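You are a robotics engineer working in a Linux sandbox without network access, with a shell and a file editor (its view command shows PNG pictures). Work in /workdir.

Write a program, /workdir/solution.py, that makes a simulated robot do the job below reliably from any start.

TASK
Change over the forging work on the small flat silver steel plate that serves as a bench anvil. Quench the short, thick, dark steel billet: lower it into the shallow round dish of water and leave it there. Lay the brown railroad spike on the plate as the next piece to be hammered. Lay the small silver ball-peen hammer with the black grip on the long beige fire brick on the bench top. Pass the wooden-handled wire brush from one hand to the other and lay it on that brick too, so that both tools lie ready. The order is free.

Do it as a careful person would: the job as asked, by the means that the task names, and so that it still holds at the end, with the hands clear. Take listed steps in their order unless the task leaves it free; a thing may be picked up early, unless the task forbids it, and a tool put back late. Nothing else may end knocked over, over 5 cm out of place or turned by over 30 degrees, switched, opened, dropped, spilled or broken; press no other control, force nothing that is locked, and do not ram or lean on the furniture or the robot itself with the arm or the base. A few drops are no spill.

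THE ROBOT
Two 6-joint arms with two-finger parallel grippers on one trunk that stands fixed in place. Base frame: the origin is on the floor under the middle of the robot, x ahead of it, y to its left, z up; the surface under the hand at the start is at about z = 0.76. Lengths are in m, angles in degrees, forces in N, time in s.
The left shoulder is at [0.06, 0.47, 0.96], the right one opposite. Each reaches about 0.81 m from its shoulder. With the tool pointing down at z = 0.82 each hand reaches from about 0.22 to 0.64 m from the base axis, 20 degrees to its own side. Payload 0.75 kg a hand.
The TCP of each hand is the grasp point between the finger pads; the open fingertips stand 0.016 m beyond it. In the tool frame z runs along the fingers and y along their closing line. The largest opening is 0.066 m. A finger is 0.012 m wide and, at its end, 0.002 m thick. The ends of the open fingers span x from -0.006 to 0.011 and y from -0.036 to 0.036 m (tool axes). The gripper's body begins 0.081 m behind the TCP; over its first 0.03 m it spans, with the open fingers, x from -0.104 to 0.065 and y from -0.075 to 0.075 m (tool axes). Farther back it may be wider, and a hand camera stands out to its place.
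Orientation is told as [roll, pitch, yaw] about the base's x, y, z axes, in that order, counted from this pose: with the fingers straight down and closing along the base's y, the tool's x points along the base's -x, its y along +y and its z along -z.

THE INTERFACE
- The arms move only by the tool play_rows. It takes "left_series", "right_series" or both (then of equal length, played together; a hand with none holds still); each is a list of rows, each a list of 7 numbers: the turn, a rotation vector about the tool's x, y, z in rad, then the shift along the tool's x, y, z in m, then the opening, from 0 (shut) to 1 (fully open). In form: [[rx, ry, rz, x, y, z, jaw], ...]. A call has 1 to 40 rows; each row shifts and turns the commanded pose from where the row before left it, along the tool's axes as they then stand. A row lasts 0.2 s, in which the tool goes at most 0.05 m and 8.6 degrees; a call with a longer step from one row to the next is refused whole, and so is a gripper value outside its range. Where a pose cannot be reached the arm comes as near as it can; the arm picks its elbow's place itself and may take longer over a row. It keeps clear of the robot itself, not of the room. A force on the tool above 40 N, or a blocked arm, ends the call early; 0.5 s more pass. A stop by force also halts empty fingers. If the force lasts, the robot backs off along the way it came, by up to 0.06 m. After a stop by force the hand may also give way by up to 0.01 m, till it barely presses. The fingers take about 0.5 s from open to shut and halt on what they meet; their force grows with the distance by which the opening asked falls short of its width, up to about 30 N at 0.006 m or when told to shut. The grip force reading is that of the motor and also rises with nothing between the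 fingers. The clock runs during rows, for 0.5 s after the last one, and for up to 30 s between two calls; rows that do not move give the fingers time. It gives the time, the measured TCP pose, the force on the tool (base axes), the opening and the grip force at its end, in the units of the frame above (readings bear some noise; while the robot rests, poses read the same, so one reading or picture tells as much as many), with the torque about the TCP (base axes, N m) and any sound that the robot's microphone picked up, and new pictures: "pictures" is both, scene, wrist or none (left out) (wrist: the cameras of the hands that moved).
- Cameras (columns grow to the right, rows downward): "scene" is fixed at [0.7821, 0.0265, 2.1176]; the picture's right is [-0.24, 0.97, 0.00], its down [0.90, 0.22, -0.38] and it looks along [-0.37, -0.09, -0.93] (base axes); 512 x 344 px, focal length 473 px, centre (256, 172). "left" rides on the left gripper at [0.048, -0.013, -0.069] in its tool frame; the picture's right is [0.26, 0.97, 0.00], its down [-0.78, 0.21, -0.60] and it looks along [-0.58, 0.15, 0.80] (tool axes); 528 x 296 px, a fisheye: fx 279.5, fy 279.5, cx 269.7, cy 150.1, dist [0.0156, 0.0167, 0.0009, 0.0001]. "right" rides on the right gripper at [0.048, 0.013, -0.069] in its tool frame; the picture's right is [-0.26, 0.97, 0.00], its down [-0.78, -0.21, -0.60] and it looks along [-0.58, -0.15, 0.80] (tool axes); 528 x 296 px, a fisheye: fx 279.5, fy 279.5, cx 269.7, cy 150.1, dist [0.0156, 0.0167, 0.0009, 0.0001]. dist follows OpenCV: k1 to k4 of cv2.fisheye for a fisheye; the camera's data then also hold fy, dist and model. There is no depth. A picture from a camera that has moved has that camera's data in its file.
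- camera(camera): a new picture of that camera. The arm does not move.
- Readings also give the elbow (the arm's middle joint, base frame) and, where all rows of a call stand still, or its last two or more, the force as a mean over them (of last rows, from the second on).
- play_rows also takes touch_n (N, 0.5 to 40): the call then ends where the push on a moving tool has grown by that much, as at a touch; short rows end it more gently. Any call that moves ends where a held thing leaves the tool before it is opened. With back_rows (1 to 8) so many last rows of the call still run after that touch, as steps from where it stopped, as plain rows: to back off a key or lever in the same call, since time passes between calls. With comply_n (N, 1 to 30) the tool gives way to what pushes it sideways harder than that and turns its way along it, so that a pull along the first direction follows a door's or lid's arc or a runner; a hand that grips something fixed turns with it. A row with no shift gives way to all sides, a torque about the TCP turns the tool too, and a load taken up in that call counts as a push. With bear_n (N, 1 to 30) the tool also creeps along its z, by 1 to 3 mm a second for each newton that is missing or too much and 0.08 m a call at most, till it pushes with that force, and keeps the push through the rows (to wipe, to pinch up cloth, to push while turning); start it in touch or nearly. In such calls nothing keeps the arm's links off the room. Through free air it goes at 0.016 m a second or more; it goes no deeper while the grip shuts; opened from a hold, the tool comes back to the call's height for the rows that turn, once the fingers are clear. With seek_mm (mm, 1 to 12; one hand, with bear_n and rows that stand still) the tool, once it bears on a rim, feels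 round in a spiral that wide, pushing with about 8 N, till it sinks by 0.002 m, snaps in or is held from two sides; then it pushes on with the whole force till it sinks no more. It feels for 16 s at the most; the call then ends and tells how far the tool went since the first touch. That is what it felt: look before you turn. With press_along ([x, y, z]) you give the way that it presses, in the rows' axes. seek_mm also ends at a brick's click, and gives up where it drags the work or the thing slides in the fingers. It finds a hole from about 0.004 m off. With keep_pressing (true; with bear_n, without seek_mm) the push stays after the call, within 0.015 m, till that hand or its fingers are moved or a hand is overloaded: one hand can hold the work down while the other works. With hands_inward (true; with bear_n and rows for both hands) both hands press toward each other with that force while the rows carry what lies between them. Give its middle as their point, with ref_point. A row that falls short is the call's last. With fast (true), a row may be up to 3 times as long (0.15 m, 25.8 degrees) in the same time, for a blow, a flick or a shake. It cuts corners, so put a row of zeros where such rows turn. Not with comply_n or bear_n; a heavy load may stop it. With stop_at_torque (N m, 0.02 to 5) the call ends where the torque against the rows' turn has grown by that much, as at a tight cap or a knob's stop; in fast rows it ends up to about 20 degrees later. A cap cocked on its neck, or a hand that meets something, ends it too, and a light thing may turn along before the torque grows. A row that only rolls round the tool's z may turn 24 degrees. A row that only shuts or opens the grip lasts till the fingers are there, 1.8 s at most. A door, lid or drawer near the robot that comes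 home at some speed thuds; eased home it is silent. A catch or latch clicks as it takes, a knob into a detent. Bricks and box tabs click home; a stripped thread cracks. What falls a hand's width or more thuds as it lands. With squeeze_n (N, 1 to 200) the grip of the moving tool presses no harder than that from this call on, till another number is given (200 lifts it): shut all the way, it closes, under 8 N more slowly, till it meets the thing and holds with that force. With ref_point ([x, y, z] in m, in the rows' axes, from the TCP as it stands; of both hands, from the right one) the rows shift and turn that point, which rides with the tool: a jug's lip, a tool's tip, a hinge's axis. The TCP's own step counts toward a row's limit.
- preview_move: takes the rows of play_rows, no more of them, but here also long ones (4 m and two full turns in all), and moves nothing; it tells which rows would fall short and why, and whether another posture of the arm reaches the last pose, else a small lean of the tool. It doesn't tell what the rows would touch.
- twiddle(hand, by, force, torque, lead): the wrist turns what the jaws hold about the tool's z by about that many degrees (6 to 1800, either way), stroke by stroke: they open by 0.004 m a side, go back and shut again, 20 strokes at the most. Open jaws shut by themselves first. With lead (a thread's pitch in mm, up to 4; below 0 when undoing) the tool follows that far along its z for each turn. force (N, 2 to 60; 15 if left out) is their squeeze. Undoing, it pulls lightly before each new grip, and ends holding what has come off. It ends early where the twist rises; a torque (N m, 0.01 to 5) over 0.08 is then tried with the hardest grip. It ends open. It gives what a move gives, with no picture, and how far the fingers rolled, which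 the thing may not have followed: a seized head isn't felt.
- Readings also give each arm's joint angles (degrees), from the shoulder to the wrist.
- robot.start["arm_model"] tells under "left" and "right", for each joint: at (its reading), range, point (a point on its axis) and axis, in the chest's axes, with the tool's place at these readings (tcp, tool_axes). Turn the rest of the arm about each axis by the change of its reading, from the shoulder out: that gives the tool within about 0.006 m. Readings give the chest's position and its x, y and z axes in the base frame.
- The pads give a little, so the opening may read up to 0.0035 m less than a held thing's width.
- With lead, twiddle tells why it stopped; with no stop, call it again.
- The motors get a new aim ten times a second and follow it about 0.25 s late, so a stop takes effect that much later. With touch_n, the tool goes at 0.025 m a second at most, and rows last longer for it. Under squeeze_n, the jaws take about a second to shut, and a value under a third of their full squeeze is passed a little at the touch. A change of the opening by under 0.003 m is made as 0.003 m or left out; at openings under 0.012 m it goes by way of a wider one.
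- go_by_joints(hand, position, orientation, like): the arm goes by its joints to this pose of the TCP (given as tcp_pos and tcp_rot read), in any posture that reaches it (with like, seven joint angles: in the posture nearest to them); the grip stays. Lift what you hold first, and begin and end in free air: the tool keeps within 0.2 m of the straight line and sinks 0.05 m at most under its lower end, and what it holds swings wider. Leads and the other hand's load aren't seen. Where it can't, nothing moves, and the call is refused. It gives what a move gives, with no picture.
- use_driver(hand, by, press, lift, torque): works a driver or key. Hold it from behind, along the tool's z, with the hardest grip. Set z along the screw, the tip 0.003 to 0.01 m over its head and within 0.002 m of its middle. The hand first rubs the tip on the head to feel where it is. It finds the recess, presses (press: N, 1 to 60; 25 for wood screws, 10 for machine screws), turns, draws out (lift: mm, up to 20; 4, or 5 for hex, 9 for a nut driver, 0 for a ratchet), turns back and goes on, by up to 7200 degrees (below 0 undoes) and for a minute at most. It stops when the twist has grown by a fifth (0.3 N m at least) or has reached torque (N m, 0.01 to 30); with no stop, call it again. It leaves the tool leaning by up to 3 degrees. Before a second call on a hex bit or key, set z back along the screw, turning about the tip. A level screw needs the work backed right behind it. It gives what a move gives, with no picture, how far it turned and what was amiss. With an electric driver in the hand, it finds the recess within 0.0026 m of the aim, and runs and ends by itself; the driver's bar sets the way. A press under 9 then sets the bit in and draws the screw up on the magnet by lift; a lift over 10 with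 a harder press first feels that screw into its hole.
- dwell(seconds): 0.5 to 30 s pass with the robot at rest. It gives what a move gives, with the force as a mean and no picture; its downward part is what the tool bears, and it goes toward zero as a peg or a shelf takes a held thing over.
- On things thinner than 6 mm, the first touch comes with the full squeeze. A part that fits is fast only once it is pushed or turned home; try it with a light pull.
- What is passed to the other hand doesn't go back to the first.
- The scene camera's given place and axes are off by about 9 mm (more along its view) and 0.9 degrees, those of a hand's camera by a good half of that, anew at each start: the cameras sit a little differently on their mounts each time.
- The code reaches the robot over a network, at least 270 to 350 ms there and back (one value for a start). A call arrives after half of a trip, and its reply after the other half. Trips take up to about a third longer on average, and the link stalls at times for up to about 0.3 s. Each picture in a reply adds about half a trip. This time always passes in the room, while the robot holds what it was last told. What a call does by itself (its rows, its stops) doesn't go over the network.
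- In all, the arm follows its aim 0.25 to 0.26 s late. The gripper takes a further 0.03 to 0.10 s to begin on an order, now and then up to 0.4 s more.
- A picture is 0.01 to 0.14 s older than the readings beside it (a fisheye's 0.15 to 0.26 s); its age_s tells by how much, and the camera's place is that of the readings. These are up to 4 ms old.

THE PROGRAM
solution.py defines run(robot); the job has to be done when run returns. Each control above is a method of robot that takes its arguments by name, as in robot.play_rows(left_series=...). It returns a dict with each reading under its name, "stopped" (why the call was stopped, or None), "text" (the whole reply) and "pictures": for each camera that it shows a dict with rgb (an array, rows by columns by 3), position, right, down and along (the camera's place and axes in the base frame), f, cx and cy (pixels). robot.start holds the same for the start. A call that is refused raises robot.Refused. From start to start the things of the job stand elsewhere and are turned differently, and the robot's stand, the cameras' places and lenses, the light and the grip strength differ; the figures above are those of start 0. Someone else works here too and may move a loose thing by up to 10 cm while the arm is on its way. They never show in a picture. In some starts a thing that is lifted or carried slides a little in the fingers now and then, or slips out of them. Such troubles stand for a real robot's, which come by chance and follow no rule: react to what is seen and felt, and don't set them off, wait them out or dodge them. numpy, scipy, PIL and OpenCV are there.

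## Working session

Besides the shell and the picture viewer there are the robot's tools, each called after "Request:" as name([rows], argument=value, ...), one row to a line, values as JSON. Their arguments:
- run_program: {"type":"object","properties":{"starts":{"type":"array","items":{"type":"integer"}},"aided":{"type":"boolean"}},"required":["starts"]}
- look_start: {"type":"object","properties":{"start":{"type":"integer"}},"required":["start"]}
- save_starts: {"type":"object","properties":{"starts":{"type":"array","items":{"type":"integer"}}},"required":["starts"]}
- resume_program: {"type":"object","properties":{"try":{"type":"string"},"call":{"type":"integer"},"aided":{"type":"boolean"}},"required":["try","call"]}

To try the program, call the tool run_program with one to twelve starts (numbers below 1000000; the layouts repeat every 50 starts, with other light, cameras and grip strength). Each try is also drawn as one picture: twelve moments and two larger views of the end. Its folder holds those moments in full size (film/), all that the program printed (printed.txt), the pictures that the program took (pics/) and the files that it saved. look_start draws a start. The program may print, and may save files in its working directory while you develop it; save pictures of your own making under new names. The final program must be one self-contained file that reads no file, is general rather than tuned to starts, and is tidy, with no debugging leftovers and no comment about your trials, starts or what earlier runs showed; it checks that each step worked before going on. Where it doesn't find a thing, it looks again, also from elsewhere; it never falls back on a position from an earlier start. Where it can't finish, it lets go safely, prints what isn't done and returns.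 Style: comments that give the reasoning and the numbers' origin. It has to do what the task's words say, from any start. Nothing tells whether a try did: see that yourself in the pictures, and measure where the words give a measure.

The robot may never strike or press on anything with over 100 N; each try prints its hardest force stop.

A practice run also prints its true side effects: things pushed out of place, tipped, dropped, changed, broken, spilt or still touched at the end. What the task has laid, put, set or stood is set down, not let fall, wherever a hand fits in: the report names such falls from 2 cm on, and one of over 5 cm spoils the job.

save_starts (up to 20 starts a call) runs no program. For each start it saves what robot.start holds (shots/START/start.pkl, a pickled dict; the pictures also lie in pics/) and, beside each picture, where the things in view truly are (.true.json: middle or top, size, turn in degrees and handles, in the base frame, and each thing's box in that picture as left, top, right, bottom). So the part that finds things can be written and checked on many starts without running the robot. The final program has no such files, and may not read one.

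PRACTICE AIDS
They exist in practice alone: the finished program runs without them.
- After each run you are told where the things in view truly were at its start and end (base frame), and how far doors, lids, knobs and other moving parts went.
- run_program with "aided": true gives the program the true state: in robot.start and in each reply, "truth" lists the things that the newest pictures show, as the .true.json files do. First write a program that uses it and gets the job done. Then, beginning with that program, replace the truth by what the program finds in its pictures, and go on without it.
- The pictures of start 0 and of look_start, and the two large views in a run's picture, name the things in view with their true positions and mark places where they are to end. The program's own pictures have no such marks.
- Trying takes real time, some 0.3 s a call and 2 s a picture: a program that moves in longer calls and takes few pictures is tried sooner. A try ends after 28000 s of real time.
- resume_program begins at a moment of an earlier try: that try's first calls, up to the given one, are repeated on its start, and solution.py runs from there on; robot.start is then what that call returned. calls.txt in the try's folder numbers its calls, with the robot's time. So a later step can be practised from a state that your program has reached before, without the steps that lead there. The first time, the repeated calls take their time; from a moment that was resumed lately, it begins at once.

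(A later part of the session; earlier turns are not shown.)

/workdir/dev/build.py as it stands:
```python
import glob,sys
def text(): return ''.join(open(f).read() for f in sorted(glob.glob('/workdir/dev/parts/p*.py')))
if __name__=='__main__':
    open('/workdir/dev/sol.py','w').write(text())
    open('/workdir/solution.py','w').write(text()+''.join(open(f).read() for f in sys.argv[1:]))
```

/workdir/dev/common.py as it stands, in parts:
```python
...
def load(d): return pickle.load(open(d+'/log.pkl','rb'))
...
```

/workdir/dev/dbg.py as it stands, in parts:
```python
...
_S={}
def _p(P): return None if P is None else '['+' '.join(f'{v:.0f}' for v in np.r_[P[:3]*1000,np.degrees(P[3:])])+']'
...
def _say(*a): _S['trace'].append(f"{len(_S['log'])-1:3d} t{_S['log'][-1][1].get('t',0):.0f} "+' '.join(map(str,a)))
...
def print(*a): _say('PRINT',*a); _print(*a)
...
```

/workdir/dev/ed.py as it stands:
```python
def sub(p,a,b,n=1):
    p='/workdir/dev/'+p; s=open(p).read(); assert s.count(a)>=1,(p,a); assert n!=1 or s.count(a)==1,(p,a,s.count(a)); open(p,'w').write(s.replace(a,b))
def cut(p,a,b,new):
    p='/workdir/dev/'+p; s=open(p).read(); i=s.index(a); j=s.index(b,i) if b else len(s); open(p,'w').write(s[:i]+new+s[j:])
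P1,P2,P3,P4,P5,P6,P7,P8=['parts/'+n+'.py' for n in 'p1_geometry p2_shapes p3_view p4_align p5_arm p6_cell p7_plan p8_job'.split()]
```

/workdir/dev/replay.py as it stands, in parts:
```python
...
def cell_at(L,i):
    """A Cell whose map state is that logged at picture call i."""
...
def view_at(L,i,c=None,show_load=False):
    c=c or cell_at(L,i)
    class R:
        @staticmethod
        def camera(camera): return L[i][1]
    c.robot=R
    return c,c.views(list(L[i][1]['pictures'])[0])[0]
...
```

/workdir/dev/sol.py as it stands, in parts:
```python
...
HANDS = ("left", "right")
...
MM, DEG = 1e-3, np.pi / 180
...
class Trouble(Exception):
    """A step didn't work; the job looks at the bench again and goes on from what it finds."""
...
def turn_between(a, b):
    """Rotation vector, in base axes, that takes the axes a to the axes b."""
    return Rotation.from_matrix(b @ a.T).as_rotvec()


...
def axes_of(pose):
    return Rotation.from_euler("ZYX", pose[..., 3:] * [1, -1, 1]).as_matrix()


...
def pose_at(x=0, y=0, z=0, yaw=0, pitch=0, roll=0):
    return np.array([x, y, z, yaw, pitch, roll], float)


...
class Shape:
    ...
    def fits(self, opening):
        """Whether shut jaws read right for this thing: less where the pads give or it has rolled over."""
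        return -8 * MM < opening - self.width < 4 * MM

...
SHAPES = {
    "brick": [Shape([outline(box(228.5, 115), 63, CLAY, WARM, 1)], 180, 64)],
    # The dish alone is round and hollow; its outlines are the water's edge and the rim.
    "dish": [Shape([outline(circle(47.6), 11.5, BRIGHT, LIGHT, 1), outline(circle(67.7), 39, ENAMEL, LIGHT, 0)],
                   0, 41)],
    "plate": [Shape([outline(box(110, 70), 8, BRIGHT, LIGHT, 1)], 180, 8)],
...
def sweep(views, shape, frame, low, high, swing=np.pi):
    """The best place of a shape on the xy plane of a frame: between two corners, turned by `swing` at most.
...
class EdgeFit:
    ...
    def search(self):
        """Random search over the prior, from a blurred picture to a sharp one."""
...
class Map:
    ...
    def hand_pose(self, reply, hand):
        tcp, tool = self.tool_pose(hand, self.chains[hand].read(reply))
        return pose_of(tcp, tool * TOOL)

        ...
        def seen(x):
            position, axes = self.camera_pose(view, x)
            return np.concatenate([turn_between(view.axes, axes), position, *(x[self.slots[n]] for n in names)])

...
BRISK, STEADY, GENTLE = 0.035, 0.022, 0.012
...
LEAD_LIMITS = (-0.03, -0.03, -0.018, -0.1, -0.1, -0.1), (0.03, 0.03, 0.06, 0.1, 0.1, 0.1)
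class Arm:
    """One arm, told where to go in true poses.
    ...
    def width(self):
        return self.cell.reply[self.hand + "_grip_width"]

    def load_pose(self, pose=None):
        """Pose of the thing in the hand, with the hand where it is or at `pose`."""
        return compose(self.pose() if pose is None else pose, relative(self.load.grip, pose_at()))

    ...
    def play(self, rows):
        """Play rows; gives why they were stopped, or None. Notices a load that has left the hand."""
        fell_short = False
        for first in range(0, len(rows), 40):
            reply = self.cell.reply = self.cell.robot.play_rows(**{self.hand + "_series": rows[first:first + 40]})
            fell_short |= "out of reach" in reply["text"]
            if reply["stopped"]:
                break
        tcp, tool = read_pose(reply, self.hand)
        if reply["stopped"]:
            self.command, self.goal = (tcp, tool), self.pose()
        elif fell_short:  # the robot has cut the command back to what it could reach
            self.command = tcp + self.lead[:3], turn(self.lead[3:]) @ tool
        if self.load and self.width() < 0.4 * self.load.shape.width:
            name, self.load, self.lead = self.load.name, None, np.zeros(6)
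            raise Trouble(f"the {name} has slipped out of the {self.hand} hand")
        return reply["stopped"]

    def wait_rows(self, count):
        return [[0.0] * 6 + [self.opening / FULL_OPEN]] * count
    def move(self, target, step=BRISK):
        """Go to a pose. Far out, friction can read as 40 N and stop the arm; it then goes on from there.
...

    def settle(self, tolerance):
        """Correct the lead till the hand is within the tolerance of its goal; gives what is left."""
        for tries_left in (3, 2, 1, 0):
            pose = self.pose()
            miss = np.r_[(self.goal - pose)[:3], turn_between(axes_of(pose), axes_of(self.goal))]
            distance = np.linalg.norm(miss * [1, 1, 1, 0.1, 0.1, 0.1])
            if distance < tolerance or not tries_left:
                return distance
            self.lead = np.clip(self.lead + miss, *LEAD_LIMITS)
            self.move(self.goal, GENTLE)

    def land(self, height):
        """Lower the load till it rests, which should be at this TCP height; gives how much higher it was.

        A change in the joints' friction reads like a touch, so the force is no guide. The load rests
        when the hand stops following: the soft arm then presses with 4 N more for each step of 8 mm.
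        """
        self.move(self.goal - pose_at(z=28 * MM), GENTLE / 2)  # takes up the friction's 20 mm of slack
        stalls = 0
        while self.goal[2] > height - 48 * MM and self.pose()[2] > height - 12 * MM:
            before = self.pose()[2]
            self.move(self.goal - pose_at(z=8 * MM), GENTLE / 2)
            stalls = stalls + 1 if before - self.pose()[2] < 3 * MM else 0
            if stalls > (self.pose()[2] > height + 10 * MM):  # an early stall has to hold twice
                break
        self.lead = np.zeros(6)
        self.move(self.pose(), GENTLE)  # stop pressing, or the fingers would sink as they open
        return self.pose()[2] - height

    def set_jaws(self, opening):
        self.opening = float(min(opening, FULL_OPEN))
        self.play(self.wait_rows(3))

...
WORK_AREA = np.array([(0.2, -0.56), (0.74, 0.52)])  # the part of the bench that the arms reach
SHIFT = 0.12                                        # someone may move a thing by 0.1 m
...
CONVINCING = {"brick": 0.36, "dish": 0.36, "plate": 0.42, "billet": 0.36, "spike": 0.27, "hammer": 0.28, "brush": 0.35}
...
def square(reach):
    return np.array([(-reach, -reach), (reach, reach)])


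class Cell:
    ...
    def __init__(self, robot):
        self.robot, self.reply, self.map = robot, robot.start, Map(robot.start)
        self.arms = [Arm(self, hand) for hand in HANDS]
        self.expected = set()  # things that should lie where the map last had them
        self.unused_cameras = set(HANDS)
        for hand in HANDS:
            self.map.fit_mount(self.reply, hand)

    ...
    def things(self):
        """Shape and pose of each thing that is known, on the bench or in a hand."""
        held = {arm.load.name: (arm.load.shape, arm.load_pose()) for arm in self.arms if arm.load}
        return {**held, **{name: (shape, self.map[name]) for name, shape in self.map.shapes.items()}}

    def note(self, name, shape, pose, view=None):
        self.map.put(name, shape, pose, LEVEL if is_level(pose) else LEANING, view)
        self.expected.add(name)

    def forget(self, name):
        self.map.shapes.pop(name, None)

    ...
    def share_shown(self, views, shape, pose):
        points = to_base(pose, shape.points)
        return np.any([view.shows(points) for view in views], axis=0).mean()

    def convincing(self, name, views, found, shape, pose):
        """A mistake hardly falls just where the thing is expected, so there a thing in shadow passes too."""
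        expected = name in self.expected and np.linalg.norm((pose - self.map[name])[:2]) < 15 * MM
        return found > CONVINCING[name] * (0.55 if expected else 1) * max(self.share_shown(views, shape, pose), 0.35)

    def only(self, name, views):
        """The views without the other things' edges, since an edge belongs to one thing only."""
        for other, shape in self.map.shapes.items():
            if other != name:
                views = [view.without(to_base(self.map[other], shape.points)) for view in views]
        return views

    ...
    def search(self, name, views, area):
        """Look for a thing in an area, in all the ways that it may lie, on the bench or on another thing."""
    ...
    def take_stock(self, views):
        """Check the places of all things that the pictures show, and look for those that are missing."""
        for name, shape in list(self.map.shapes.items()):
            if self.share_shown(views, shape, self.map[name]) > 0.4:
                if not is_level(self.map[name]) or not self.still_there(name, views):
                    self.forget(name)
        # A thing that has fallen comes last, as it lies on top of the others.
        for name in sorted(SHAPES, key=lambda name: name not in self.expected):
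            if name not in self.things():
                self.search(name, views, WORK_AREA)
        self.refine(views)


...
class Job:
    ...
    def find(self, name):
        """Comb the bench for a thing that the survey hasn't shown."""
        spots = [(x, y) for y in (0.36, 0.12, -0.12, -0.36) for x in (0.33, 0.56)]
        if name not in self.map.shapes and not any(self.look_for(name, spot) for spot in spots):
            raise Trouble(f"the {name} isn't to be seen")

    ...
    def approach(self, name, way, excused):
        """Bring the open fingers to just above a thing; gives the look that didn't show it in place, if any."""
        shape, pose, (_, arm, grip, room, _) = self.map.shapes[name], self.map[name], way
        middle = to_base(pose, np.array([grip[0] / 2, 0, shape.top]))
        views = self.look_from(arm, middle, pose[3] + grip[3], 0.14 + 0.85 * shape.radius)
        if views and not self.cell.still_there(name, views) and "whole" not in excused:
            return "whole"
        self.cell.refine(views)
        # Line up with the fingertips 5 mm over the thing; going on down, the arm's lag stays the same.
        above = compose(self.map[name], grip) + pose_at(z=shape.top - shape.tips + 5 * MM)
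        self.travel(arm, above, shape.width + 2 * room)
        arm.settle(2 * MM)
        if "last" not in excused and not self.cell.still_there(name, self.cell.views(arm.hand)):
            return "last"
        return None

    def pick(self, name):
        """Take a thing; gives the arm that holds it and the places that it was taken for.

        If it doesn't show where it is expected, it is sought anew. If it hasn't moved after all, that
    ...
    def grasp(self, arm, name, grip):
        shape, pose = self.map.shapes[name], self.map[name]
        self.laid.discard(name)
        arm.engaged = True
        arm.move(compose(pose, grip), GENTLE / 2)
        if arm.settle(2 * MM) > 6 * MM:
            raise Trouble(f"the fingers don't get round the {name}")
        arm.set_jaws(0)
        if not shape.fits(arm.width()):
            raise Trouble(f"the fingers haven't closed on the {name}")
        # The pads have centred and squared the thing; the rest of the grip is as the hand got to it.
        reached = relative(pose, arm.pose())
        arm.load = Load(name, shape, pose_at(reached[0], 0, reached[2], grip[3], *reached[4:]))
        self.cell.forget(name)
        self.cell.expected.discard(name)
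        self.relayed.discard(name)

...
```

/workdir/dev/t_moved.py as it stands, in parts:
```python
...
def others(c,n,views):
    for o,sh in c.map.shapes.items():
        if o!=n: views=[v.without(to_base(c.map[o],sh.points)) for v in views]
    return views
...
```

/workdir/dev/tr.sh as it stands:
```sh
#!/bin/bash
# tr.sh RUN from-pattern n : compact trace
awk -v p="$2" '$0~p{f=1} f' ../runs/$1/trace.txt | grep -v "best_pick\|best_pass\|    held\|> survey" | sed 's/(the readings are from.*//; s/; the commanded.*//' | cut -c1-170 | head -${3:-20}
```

```bash
cd /workdir/dev && ./tr.sh 021_start0 "FORCED DROP brush" 40; echo; grep -n "" ../runs/021_start10/trace.txt | sed -n '15,42p' | cut -c1-190
```

```text
 67 t168 FORCED DROP brush [402 -169 859 83 1 0]
 69 t171 PRINT Trouble: the brush has slipped out of the right hand.
 74 t0   still hammer (scene) False found 0.15 rival 0.16 share 1.00 [237 300 760 92 0 0] [239 356 760 92 -0 0]
 74 t0   search hammer (scene) False last 0.20
 74 t0   search brush (scene) True shape0 [374 -202 760 90 0 0] last 0.26
 74 t0 > look_for hammer [237 300 760 92 0 0]
 76 t0   search hammer (left) False last 0.12
 76 t0 > transfer brush
 76 t0   choose brush -> (Way(0.9,right,[37 0 36 0 -10 0],[506 -357 824 56 -0 0]),None)
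 83 t0   still brush (right) False found 0.05 rival 0.09 share 0.45 [374 -201 760 89 0 -0] [357 -87 760 92 0 -0]
 87 t0   search hammer (scene) False last 0.19
 87 t0   choose brush -> (Way(0.9,right,[37 0 36 0 -10 0],[506 -357 824 56 -0 0]),None)
 93 t241 > grasp right brush [37 0 36 0 -10 0]
 95 t244 PRINT Trouble: the fingers haven't closed on the brush.
101 t0   search hammer (scene) False last 0.20
101 t0 > transfer billet
101 t0   choose billet -> (Way(7.1,right,[0 0 22 180 20 0],[280 80 760 270 0 0]),<660>)
107 t0 > grasp right billet [0 0 22 180 20 0]
112 t287 > set_down right [280 80 760 270 0 0] bench
117 t296   land 0.781 -> -0.00193
123 t0   search hammer (scene) False last 0.20
123 t0 > transfer billet
123 t0   choose billet -> (Way(0.0,left,[0 0 21 0 10 0],[410 102 764 -76 -0 0]),None)
130 t0 > grasp left billet [0 0 21 0 10 0]
135 t333 > deliver left
140 t0 > set_down left [410 102 764 -76 0 0] dish
145 t350   land 0.782 -> 0.000464
151 t0   search hammer (scene) False last 0.19
151 t0 > transfer spike
151 t0 PRINT Trouble: no way was found to take the spike to the plate.
152 t0   still billet (scene) True found 0.25 rival 0.25 share 1.00 [415 101 764 -76 0 -0] [409 114 764 -76 0 -0]
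152 t0   search hammer (scene) False last 0.20
152 t0 > transfer spike
152 t0 PRINT Trouble: no way was found to take the spike to the plate.
153 t0   still billet (scene) True found 0.24 rival 0.24 share 1.00 [415 101 764 -76 0 -0] [413 101 764 -76 0 -0]
153 t0   search hammer (scene) False last 0.20
153 t0 > look_for hammer (0.33,0.36)
155 t0   search hammer (left) False last 0.17
155 t0 > look_for hammer (0.56,0.36)
157 t0   search hammer (left) False last 0.16

15: 21 t54     held right hammer [325 -297 760 89 -0 -0] true [0.304, -0.306, 0.839] -90.0 89 [0.826, 0.851] w 0.0211
16: 22 t56     held right hammer [319 -309 830 89 -2 2] true [0.312, -0.297, 0.856] -90.0 91 [0.842, 0.87] w 0.0207
17: 23 t58     held right hammer [327 -299 847 90 -0 0] true [0.375, -0.295, 0.867] -78.0 93 [0.849, 0.885] w 0.0207
18: 23 t58 FORCED DROP hammer [390 -295 859 102 1 -2]
19: 24 t60 SOUND thud
20: 24 t60     held right hammer [390 -295 859 102 1 -2] true [0.382, -0.294, 0.77] -77.0 91 [0.757, 0.782] w 0.0207
21: 25 t62     held right hammer [390 -296 859 102 1 -2] true [0.382, -0.294, 0.77] -77.0 91 [0.757, 0.782] w 0.0289
22: 25 t62 PRINT Trouble: the hammer has slipped out of the right hand.
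23: 28 t71 > survey
24: 29 t0   search hammer (scene) True shape0 [398 -294 760 102 0 0] last 0.41
25: 29 t0 > transfer hammer
26: 29 t0   best_pick hammer [399 -295 760 103 0 0] (left,right) <100> -> Way(60.0,None,None,None)
27: 29 t0   best_pick hammer [399 -295 760 103 0 0] (left,right) <118> -> Way(60.0,None,None,None)
28: 29 t0 PRINT Trouble: no way was found to take the hammer to the brick.
29: 29 t0 > survey
30: 30 t0 > transfer brush
31: 30 t0   best_pass brush [264 63 760 -92 -0 -0] left -> Way(1.1,left,[15 0 37 0 35 0],[360 7 806 -90 -0 0])
32: 30 t0   choose brush -> (Way(1.1,left,[15 0 37 0 35 0],[360 7 806 -90 -0 0]),None)
33: 42 t0 > grasp left brush [15 0 37 0 35 0]
34: 46 t110 PRINT Trouble: the fingers don't get round the brush.
35: 51 t120 > survey
36: 52 t0 > transfer brush
37: 52 t0   best_pass brush [260 62 760 -92 -0 -0] left -> Way(1.2,left,[15 0 37 0 35 0],[360 7 806 -90 -0 0])
38: 52 t0   choose brush -> (Way(1.2,left,[15 0 37 0 35 0],[360 7 806 -90 -0 0]),None)
39: 58 t0 > grasp left brush [15 0 37 0 35 0]
40: 60 t136 > hand_over left
41: 61 t139     held left brush [260 60 760 -92 -0 -0] true [0.252, 0.072, 0.812] -92.0 2 [0.789, 0.834] w 0.0293
42: 62 t141     held left brush [257 67 793 -91 -2 -1] true [0.251, 0.067, 0.824] -92.0 1 [0.803, 0.846] w 0.0293
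```

```bash
cd /workdir/dev && cat > t_cls.py <<'E'
from replay import *
import sys
L=pickle.load(open('../runs/'+sys.argv[1]+'/log.pkl','rb'))
name=sys.argv[2]; N={'brush':'wire brush','hammer':'ball-peen hammer','billet':'steel billet','spike':'railroad spike'}[name]
for i in range(int(sys.argv[3]),int(sys.argv[4])):
    if not L[i][1].get('pictures'): continue
    T=[t for t in L[i][1].get('truth',[]) if t['name']==N]
    if not T: continue
    t=T[0]
    c,v=view_at(L,i); vs=c.only(name,[v])
    print(i,v.name,t['centre'],t['yaw'],t['tilt'],t['foot_top_z'])
    for k,s in enumerate(SHAPES[name]):
        f,p=sweep(vs,s,pose_at(z=.76),*(np.array(t['centre'][:2])+square(.12)))
        sh=c.share_shown(vs,s,p)
        print('   ',k,'%.2f'%f,'share %.2f'%sh,'rel %.2f'%(f/max(sh,.01)),np.round(p[:3]*1000),round(p[3]/DEG))
E
python3 t_cls.py 021_start0 brush 73 101; python3 - <<'E'
import pickle
L=pickle.load(open('/workdir/runs/021_start0/log.pkl','rb'))
print([(i,L[i][1].get('right_grip_width')) for i in range(92,98)])
L=pickle.load(open('/workdir/runs/021_start10/log.pkl','rb'))
import numpy as np
np.set_printoptions(suppress=True,precision=4)
for i in range(37,48):
    q=L[i][1]; print(i,L[i][0],q.get('left_tcp_pos'),q.get('left_wrist_force'),q.get('left_grip_width'),q['goal']['left'][:3],q.get('stopped'),[ (t['centre'],t['yaw']) for t in q.get('truth',[]) if t['name']=='wire brush'])
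E
```

```text
74 scene [0.38, -0.203, 0.778] 91.0 109 [0.758, 0.799]
    0 0.46 share 0.84 rel 0.55 [ 374. -203.  760.] 90
    1 0.30 share 0.98 rel 0.30 [ 354. -207.  760.] -90
    2 0.28 share 0.85 rel 0.33 [ 354. -205.  760.] 92
76 left [0.38, -0.203, 0.778] 91.0 109 [0.758, 0.799]
    0 0.06 share 0.40 rel 0.15 [ 500. -155.  760.] -53
    1 0.05 share 0.33 rel 0.16 [ 380. -119.  760.] 97
    2 0.05 share 0.53 rel 0.10 [ 462. -121.  760.] 120
79 right [0.38, -0.203, 0.778] 91.0 109 [0.758, 0.799]
    0 0.22 share 0.57 rel 0.39 [ 374. -215.  760.] -88
    1 0.33 share 0.83 rel 0.39 [ 380. -191.  760.] 92
    2 0.31 share 0.86 rel 0.36 [ 378. -159.  760.] -88
83 right [0.38, -0.203, 0.778] 91.0 109 [0.758, 0.799]
    0 0.10 share 0.47 rel 0.22 [ 358. -127.  760.] -93
    1 0.17 share 0.65 rel 0.27 [ 376. -203.  760.] 90
    2 0.16 share 0.68 rel 0.24 [376. -83. 760.] -90
87 scene [0.38, -0.203, 0.778] 91.0 109 [0.758, 0.799]
    0 0.45 share 0.84 rel 0.54 [ 374. -203.  760.] 90
    1 0.30 share 0.98 rel 0.30 [ 354. -207.  760.] -90
    2 0.28 share 0.80 rel 0.35 [ 352. -203.  760.] 90
89 right [0.38, -0.203, 0.778] 91.0 109 [0.758, 0.799]
    0 0.22 share 0.54 rel 0.40 [ 374. -215.  760.] -88
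    1 0.30 share 0.85 rel 0.36 [ 378. -159.  760.] 92
    2 0.29 share 0.84 rel 0.35 [ 378. -151.  760.] -88
[(92, 0.0477), (93, 0.0477), (94, 0.048), (95, 0.0375), (96, 0.0555), (97, 0.0555)]
37 play_rows [0.273, 0.1223, 0.9469] [9.1, -16.3, 1.5] 0.0659 [0.2748 0.1248 0.9554] None [([0.26, 0.064, 0.78], -92.0)]
38 camera None None None [0.2748 0.1248 0.9554] None [([0.26, 0.064, 0.78], -92.0)]
39 play_rows [0.2567, 0.0458, 0.8426] [3.2, -3.6, 5.0] 0.048 [0.2603 0.0471 0.8393] None [([0.26, 0.064, 0.78], -92.0)]
40 play_rows [0.2567, 0.046, 0.8279] [1.3, -1.6, 6.6] 0.048 [0.2603 0.0471 0.8244] None [([0.26, 0.064, 0.78], -92.0)]
41 play_rows [0.2555, 0.0482, 0.82] [3.8, -2.7, 4.5] 0.048 [0.2603 0.0471 0.8244] None [([0.26, 0.064, 0.78], -92.0)]
42 camera None None None [0.2603 0.0471 0.8244] None [([0.26, 0.064, 0.78], -92.0)]
43 play_rows [0.2556, 0.0491, 0.7904] [1.1, 0.8, 4.3] 0.048 [0.2603 0.0471 0.7974] None [([0.26, 0.064, 0.78], -92.0)]
44 play_rows [0.2547, 0.0512, 0.7889] [2.9, -4.4, 1.2] 0.048 [0.2603 0.0471 0.7974] None [([0.26, 0.064, 0.78], -92.0)]
45 play_rows [0.2527, 0.0515, 0.7882] [4.5, -6.8, -1.4] 0.048 [0.2603 0.0471 0.7974] None [([0.26, 0.064, 0.78], -92.0)]
46 play_rows [0.2522, 0.0531, 0.7869] [0.8, -0.1, -3.7] 0.048 [0.2603 0.0471 0.7974] None [([0.26, 0.064, 0.78], -92.0)]
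47 play_rows [0.2515, 0.0525, 0.7872] [3.4, -4.6, -4.6] 0.0659 [0.2603 0.0471 0.7974] None [([0.26, 0.064, 0.78], -92.0)]
```

```bash
cd /workdir/dev && python3 - <<'E'
from replay import *
L=pickle.load(open('../runs/021_start10/log.pkl','rb'))
c=cell_at(L,42)
np.set_printoptions(suppress=True,precision=1,linewidth=200)
for i in range(39,48):
    q=L[i][1]
    if L[i][0]!='play_rows': continue
    P=c.map.hand_pose(q,'left'); G=q['goal']['left']
    rows=np.array(q['args']['left_series'])
    print(i,'miss',(G-P)[:3]*1000,np.degrees(turn_between(axes_of(P),axes_of(G))),'q',np.array(q['left_joint angles']),'rows',len(rows),'sum',rows[:,3:6].sum(0)*1000,np.degrees(rows[:,:3].sum(0)))
E
```

```text
39 miss [-1.7  3.2 -8.4] [1.  0.6 0.1] q [ 57.7  19.9   0.  116.1  54.   22.  -87.2] rows 9 sum [-47.1 -15.4 130.8] [ -2.4 -34.3   0.1]
40 miss [-1.4  3.2 -8.5] [0.8 0.5 0.4] q [ 57.7  22.    0.  116.4  58.6  20.9 -92.4] rows 4 sum [ 8.6 -1.3 12.2] [0.1 0.1 0. ]
41 miss [-1.3  0.9 -0.8] [ 0.2 -0.  -0.2] q [ 57.6  22.9   0.  116.6  59.4  20.6 -92.8] rows 3 sum [ 7.1 -2.3  5.3] [ 0.3  0.8 -0.6]
43 miss [-2.   1.3  0.8] [ 0.2  0.1 -0.2] q [  57.6   27.3    0.   116.7   70.1   18.7 -104.3] rows 7 sum [15.3 -2.2 22.5] [0.2 0.2 0. ]
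44 miss [-1.  -0.9  2.4] [-0.3 -0.2 -0.3] q [  57.6   27.3    0.   116.9   69.1   18.7 -103.2] rows 3 sum [ 0.4 -2.1 -1.3] [0.2 0.1 0.1]
45 miss [ 1.3 -1.1  3.8] [-0.4 -0.2  0.1] q [  57.8   27.4    0.   117.1   69.7   18.7 -104. ] rows 3 sum [-2.2 -0.8 -1.5] [-0.  -0.3  0.3]
46 miss [ 1.8 -3.3  4.7] [-1.  -0.3  0. ] q [  57.8   27.3    0.   117.2   67.8   18.7 -102.1] rows 3 sum [-2.8  1.6 -2.6] [-0.2 -0.4  0. ]
47 miss [ 2.4 -2.5  4.4] [-0.9 -0.4 -0. ] q [  57.9   27.3    0.   117.2   68.3   18.7 -102.4] rows 3 sum [0. 0. 0.] [0. 0. 0.]
```

```bash
cd /workdir/dev && cp -r parts old/parts_v7 && cat > edit10.py <<'E'
from ed import *
sub(P5,'''        if self.load and self.width() < 0.4 * self.load.shape.width:
            name, self.load, self.lead = self.load.name, None, np.zeros(6)
            raise''','''        if self.load and self.width() < 0.4 * self.load.shape.width:
            name = self.load.name
            self.cell.note(name, self.load.shape, self.load_pose())  # in mid-air, so it is sought anew round there
            self.load, self.lead = None, np.zeros(6)
            self.cell.forget(name)
            raise''')
cut(P5,'    def settle(','    def land(','''    def settle(self, tolerance):
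        """Correct the lead, three times at most, till the hand is within the tolerance of its goal."""
        for _ in range(3):
            pose = self.pose()
            miss = np.r_[(self.goal - pose)[:3], turn_between(axes_of(pose), axes_of(self.goal))]
            if np.linalg.norm(miss * [1, 1, 1, 0.1, 0.1, 0.1]) < tolerance:
                return
            self.lead = np.clip(self.lead + miss, *LEAD_LIMITS)
            self.move(self.goal, GENTLE)

''')
sub(P5,'''            self.cell.note(name, self.load.shape, self.load_pose())  # in mid-air, so it is sought anew round there
            self.load, self.lead = None, np.zeros(6)
            self.cell.forget(name)
''','''            self.cell.note(name, self.load.shape, self.load_pose())
            self.cell.forget(name)  # it will be sought round where it fell
            self.load, self.lead = None, np.zeros(6)
''')
sub(P6,'''        expected = name in self.expected and np.linalg.norm((pose - self.map[name])[:2]) < 15 * MM
        return found > CONVINCING[name] * (0.55 if expected else 1) * max(self.share_shown(views, shape, pose), 0.35)
''','''        expected = name in self.expected and np.linalg.norm((pose - self.map[name])[:2]) < 15 * MM
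        share = self.share_shown(views, shape, pose)
        return found > CONVINCING[name] * (0.55 * max(share, 0.35) if expected else max(share, 0.6))
''')
sub(P6,'''        # A thing that has fallen comes last, as it lies on top of the others.
        for name in sorted(SHAPES, key=lambda name: name not in self.expected):
            if name not in self.things():
                self.search(name, views, WORK_AREA)
''','''        # Lowest first: a thing that was last known in the air has fallen on top of the others.
        for name in sorted(SHAPES, key=lambda name: self.map[name][2]):
            if name not in self.things():
                self.search(name, views, self.map[name][:2] + square(SHIFT) if name in self.expected else WORK_AREA)
''')
sub(P6,"        self.expected = set()  # things that should lie where the map last had them","        self.expected = set()  # things that should lie at or near where the map last had them")
sub(P8,'''        """Comb the bench for a thing that the survey hasn't shown."""
        spots = [(x, y) for y in (0.36, 0.12, -0.12, -0.36) for x in (0.33, 0.56)]
''','''        """Comb the bench for a thing that the survey hasn't shown, outward from where it was last seen."""
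        spots = sorted(product((0.33, 0.56), (0.36, 0.12, -0.12, -0.36)),
                       key=lambda spot: np.linalg.norm(spot - self.map[name][:2]))
''')
sub(P8,'''        if arm.settle(2 * MM) > 6 * MM:
            raise Trouble(f"the fingers don't get round the {name}")
        arm.set_jaws(0)
        if not shape.fits(arm.width()):
''','''        arm.settle(2 * MM)
        if arm.pose()[2] > arm.goal[2] + 6 * MM:
            raise Trouble(f"the fingers don't get round the {name}")
        arm.set_jaws(0)
        # The width tells best whether a thing lies on its side.
        shape = next((lying for lying in (shape, *SHAPES[name]) if lying.fits(arm.width())), None)
        if shape is None:
''')
E
python3 edit10.py && grep -n "settle(" parts/*.py
```

```text
parts/p5_arm.py:101:    def settle(self, tolerance):
parts/p8_job.py:26:            arm.settle(8 * MM)
parts/p8_job.py:121:        arm.settle(2 * MM)
parts/p8_job.py:152:        arm.settle(2 * MM)
parts/p8_job.py:181:        arm.settle(2.5 * MM)
parts/p8_job.py:215:        giver.settle(3 * MM)
parts/p8_job.py:220:            taker.settle(2 * MM)
```

```bash
cd /workdir/dev && cat > drop.py <<'E'

_mv=Arm.move
def _move(self,target,step=BRISK):
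    if 'drops' not in _S:
        g=_S['rng']=np.random.default_rng(int(abs(_S['log'][0][1]['left_tcp_pos'][0])*1e6+abs(_S['log'][0][1]['right_tcp_pos'][1])*1e4+_S['log'][0][1]['pictures']['scene']['f']*100))
        _S['drops']={str(n):(str(g.choice(['lift','carry','carry'])),round(g.uniform(.15,1),2),str(g.choice(HANDS))) for n in ['brush',g.choice(['hammer','billet','spike'])]}
        _say('DROPS',_S['drops'])
    d=self.load and _S['drops'].get(self.load.name)
    if d and (self.load.name!='brush' or self.hand==d[2]):
        lateral=np.linalg.norm((target-self.goal)[:2])>.04
        if lateral or d[0]=='lift':
            del _S['drops'][self.load.name]
            path=self.chain.path(self.goal,target,.005)
            _mv(self,path[int((d[1] if lateral else 1)*(len(path)-1))],step)
            _say('FORCED DROP',self.load.name,_p(self.load_pose()))
            self.set_jaws(self.width()+.008); self.set_jaws(0)
            _say('DROP DID NOT EMPTY THE HAND')
    return _mv(self,target,step)
Arm.move=_move
E
python3 build.py dbg.py drop.py && python3 -c "import sol"
```

```text
(no output)
```

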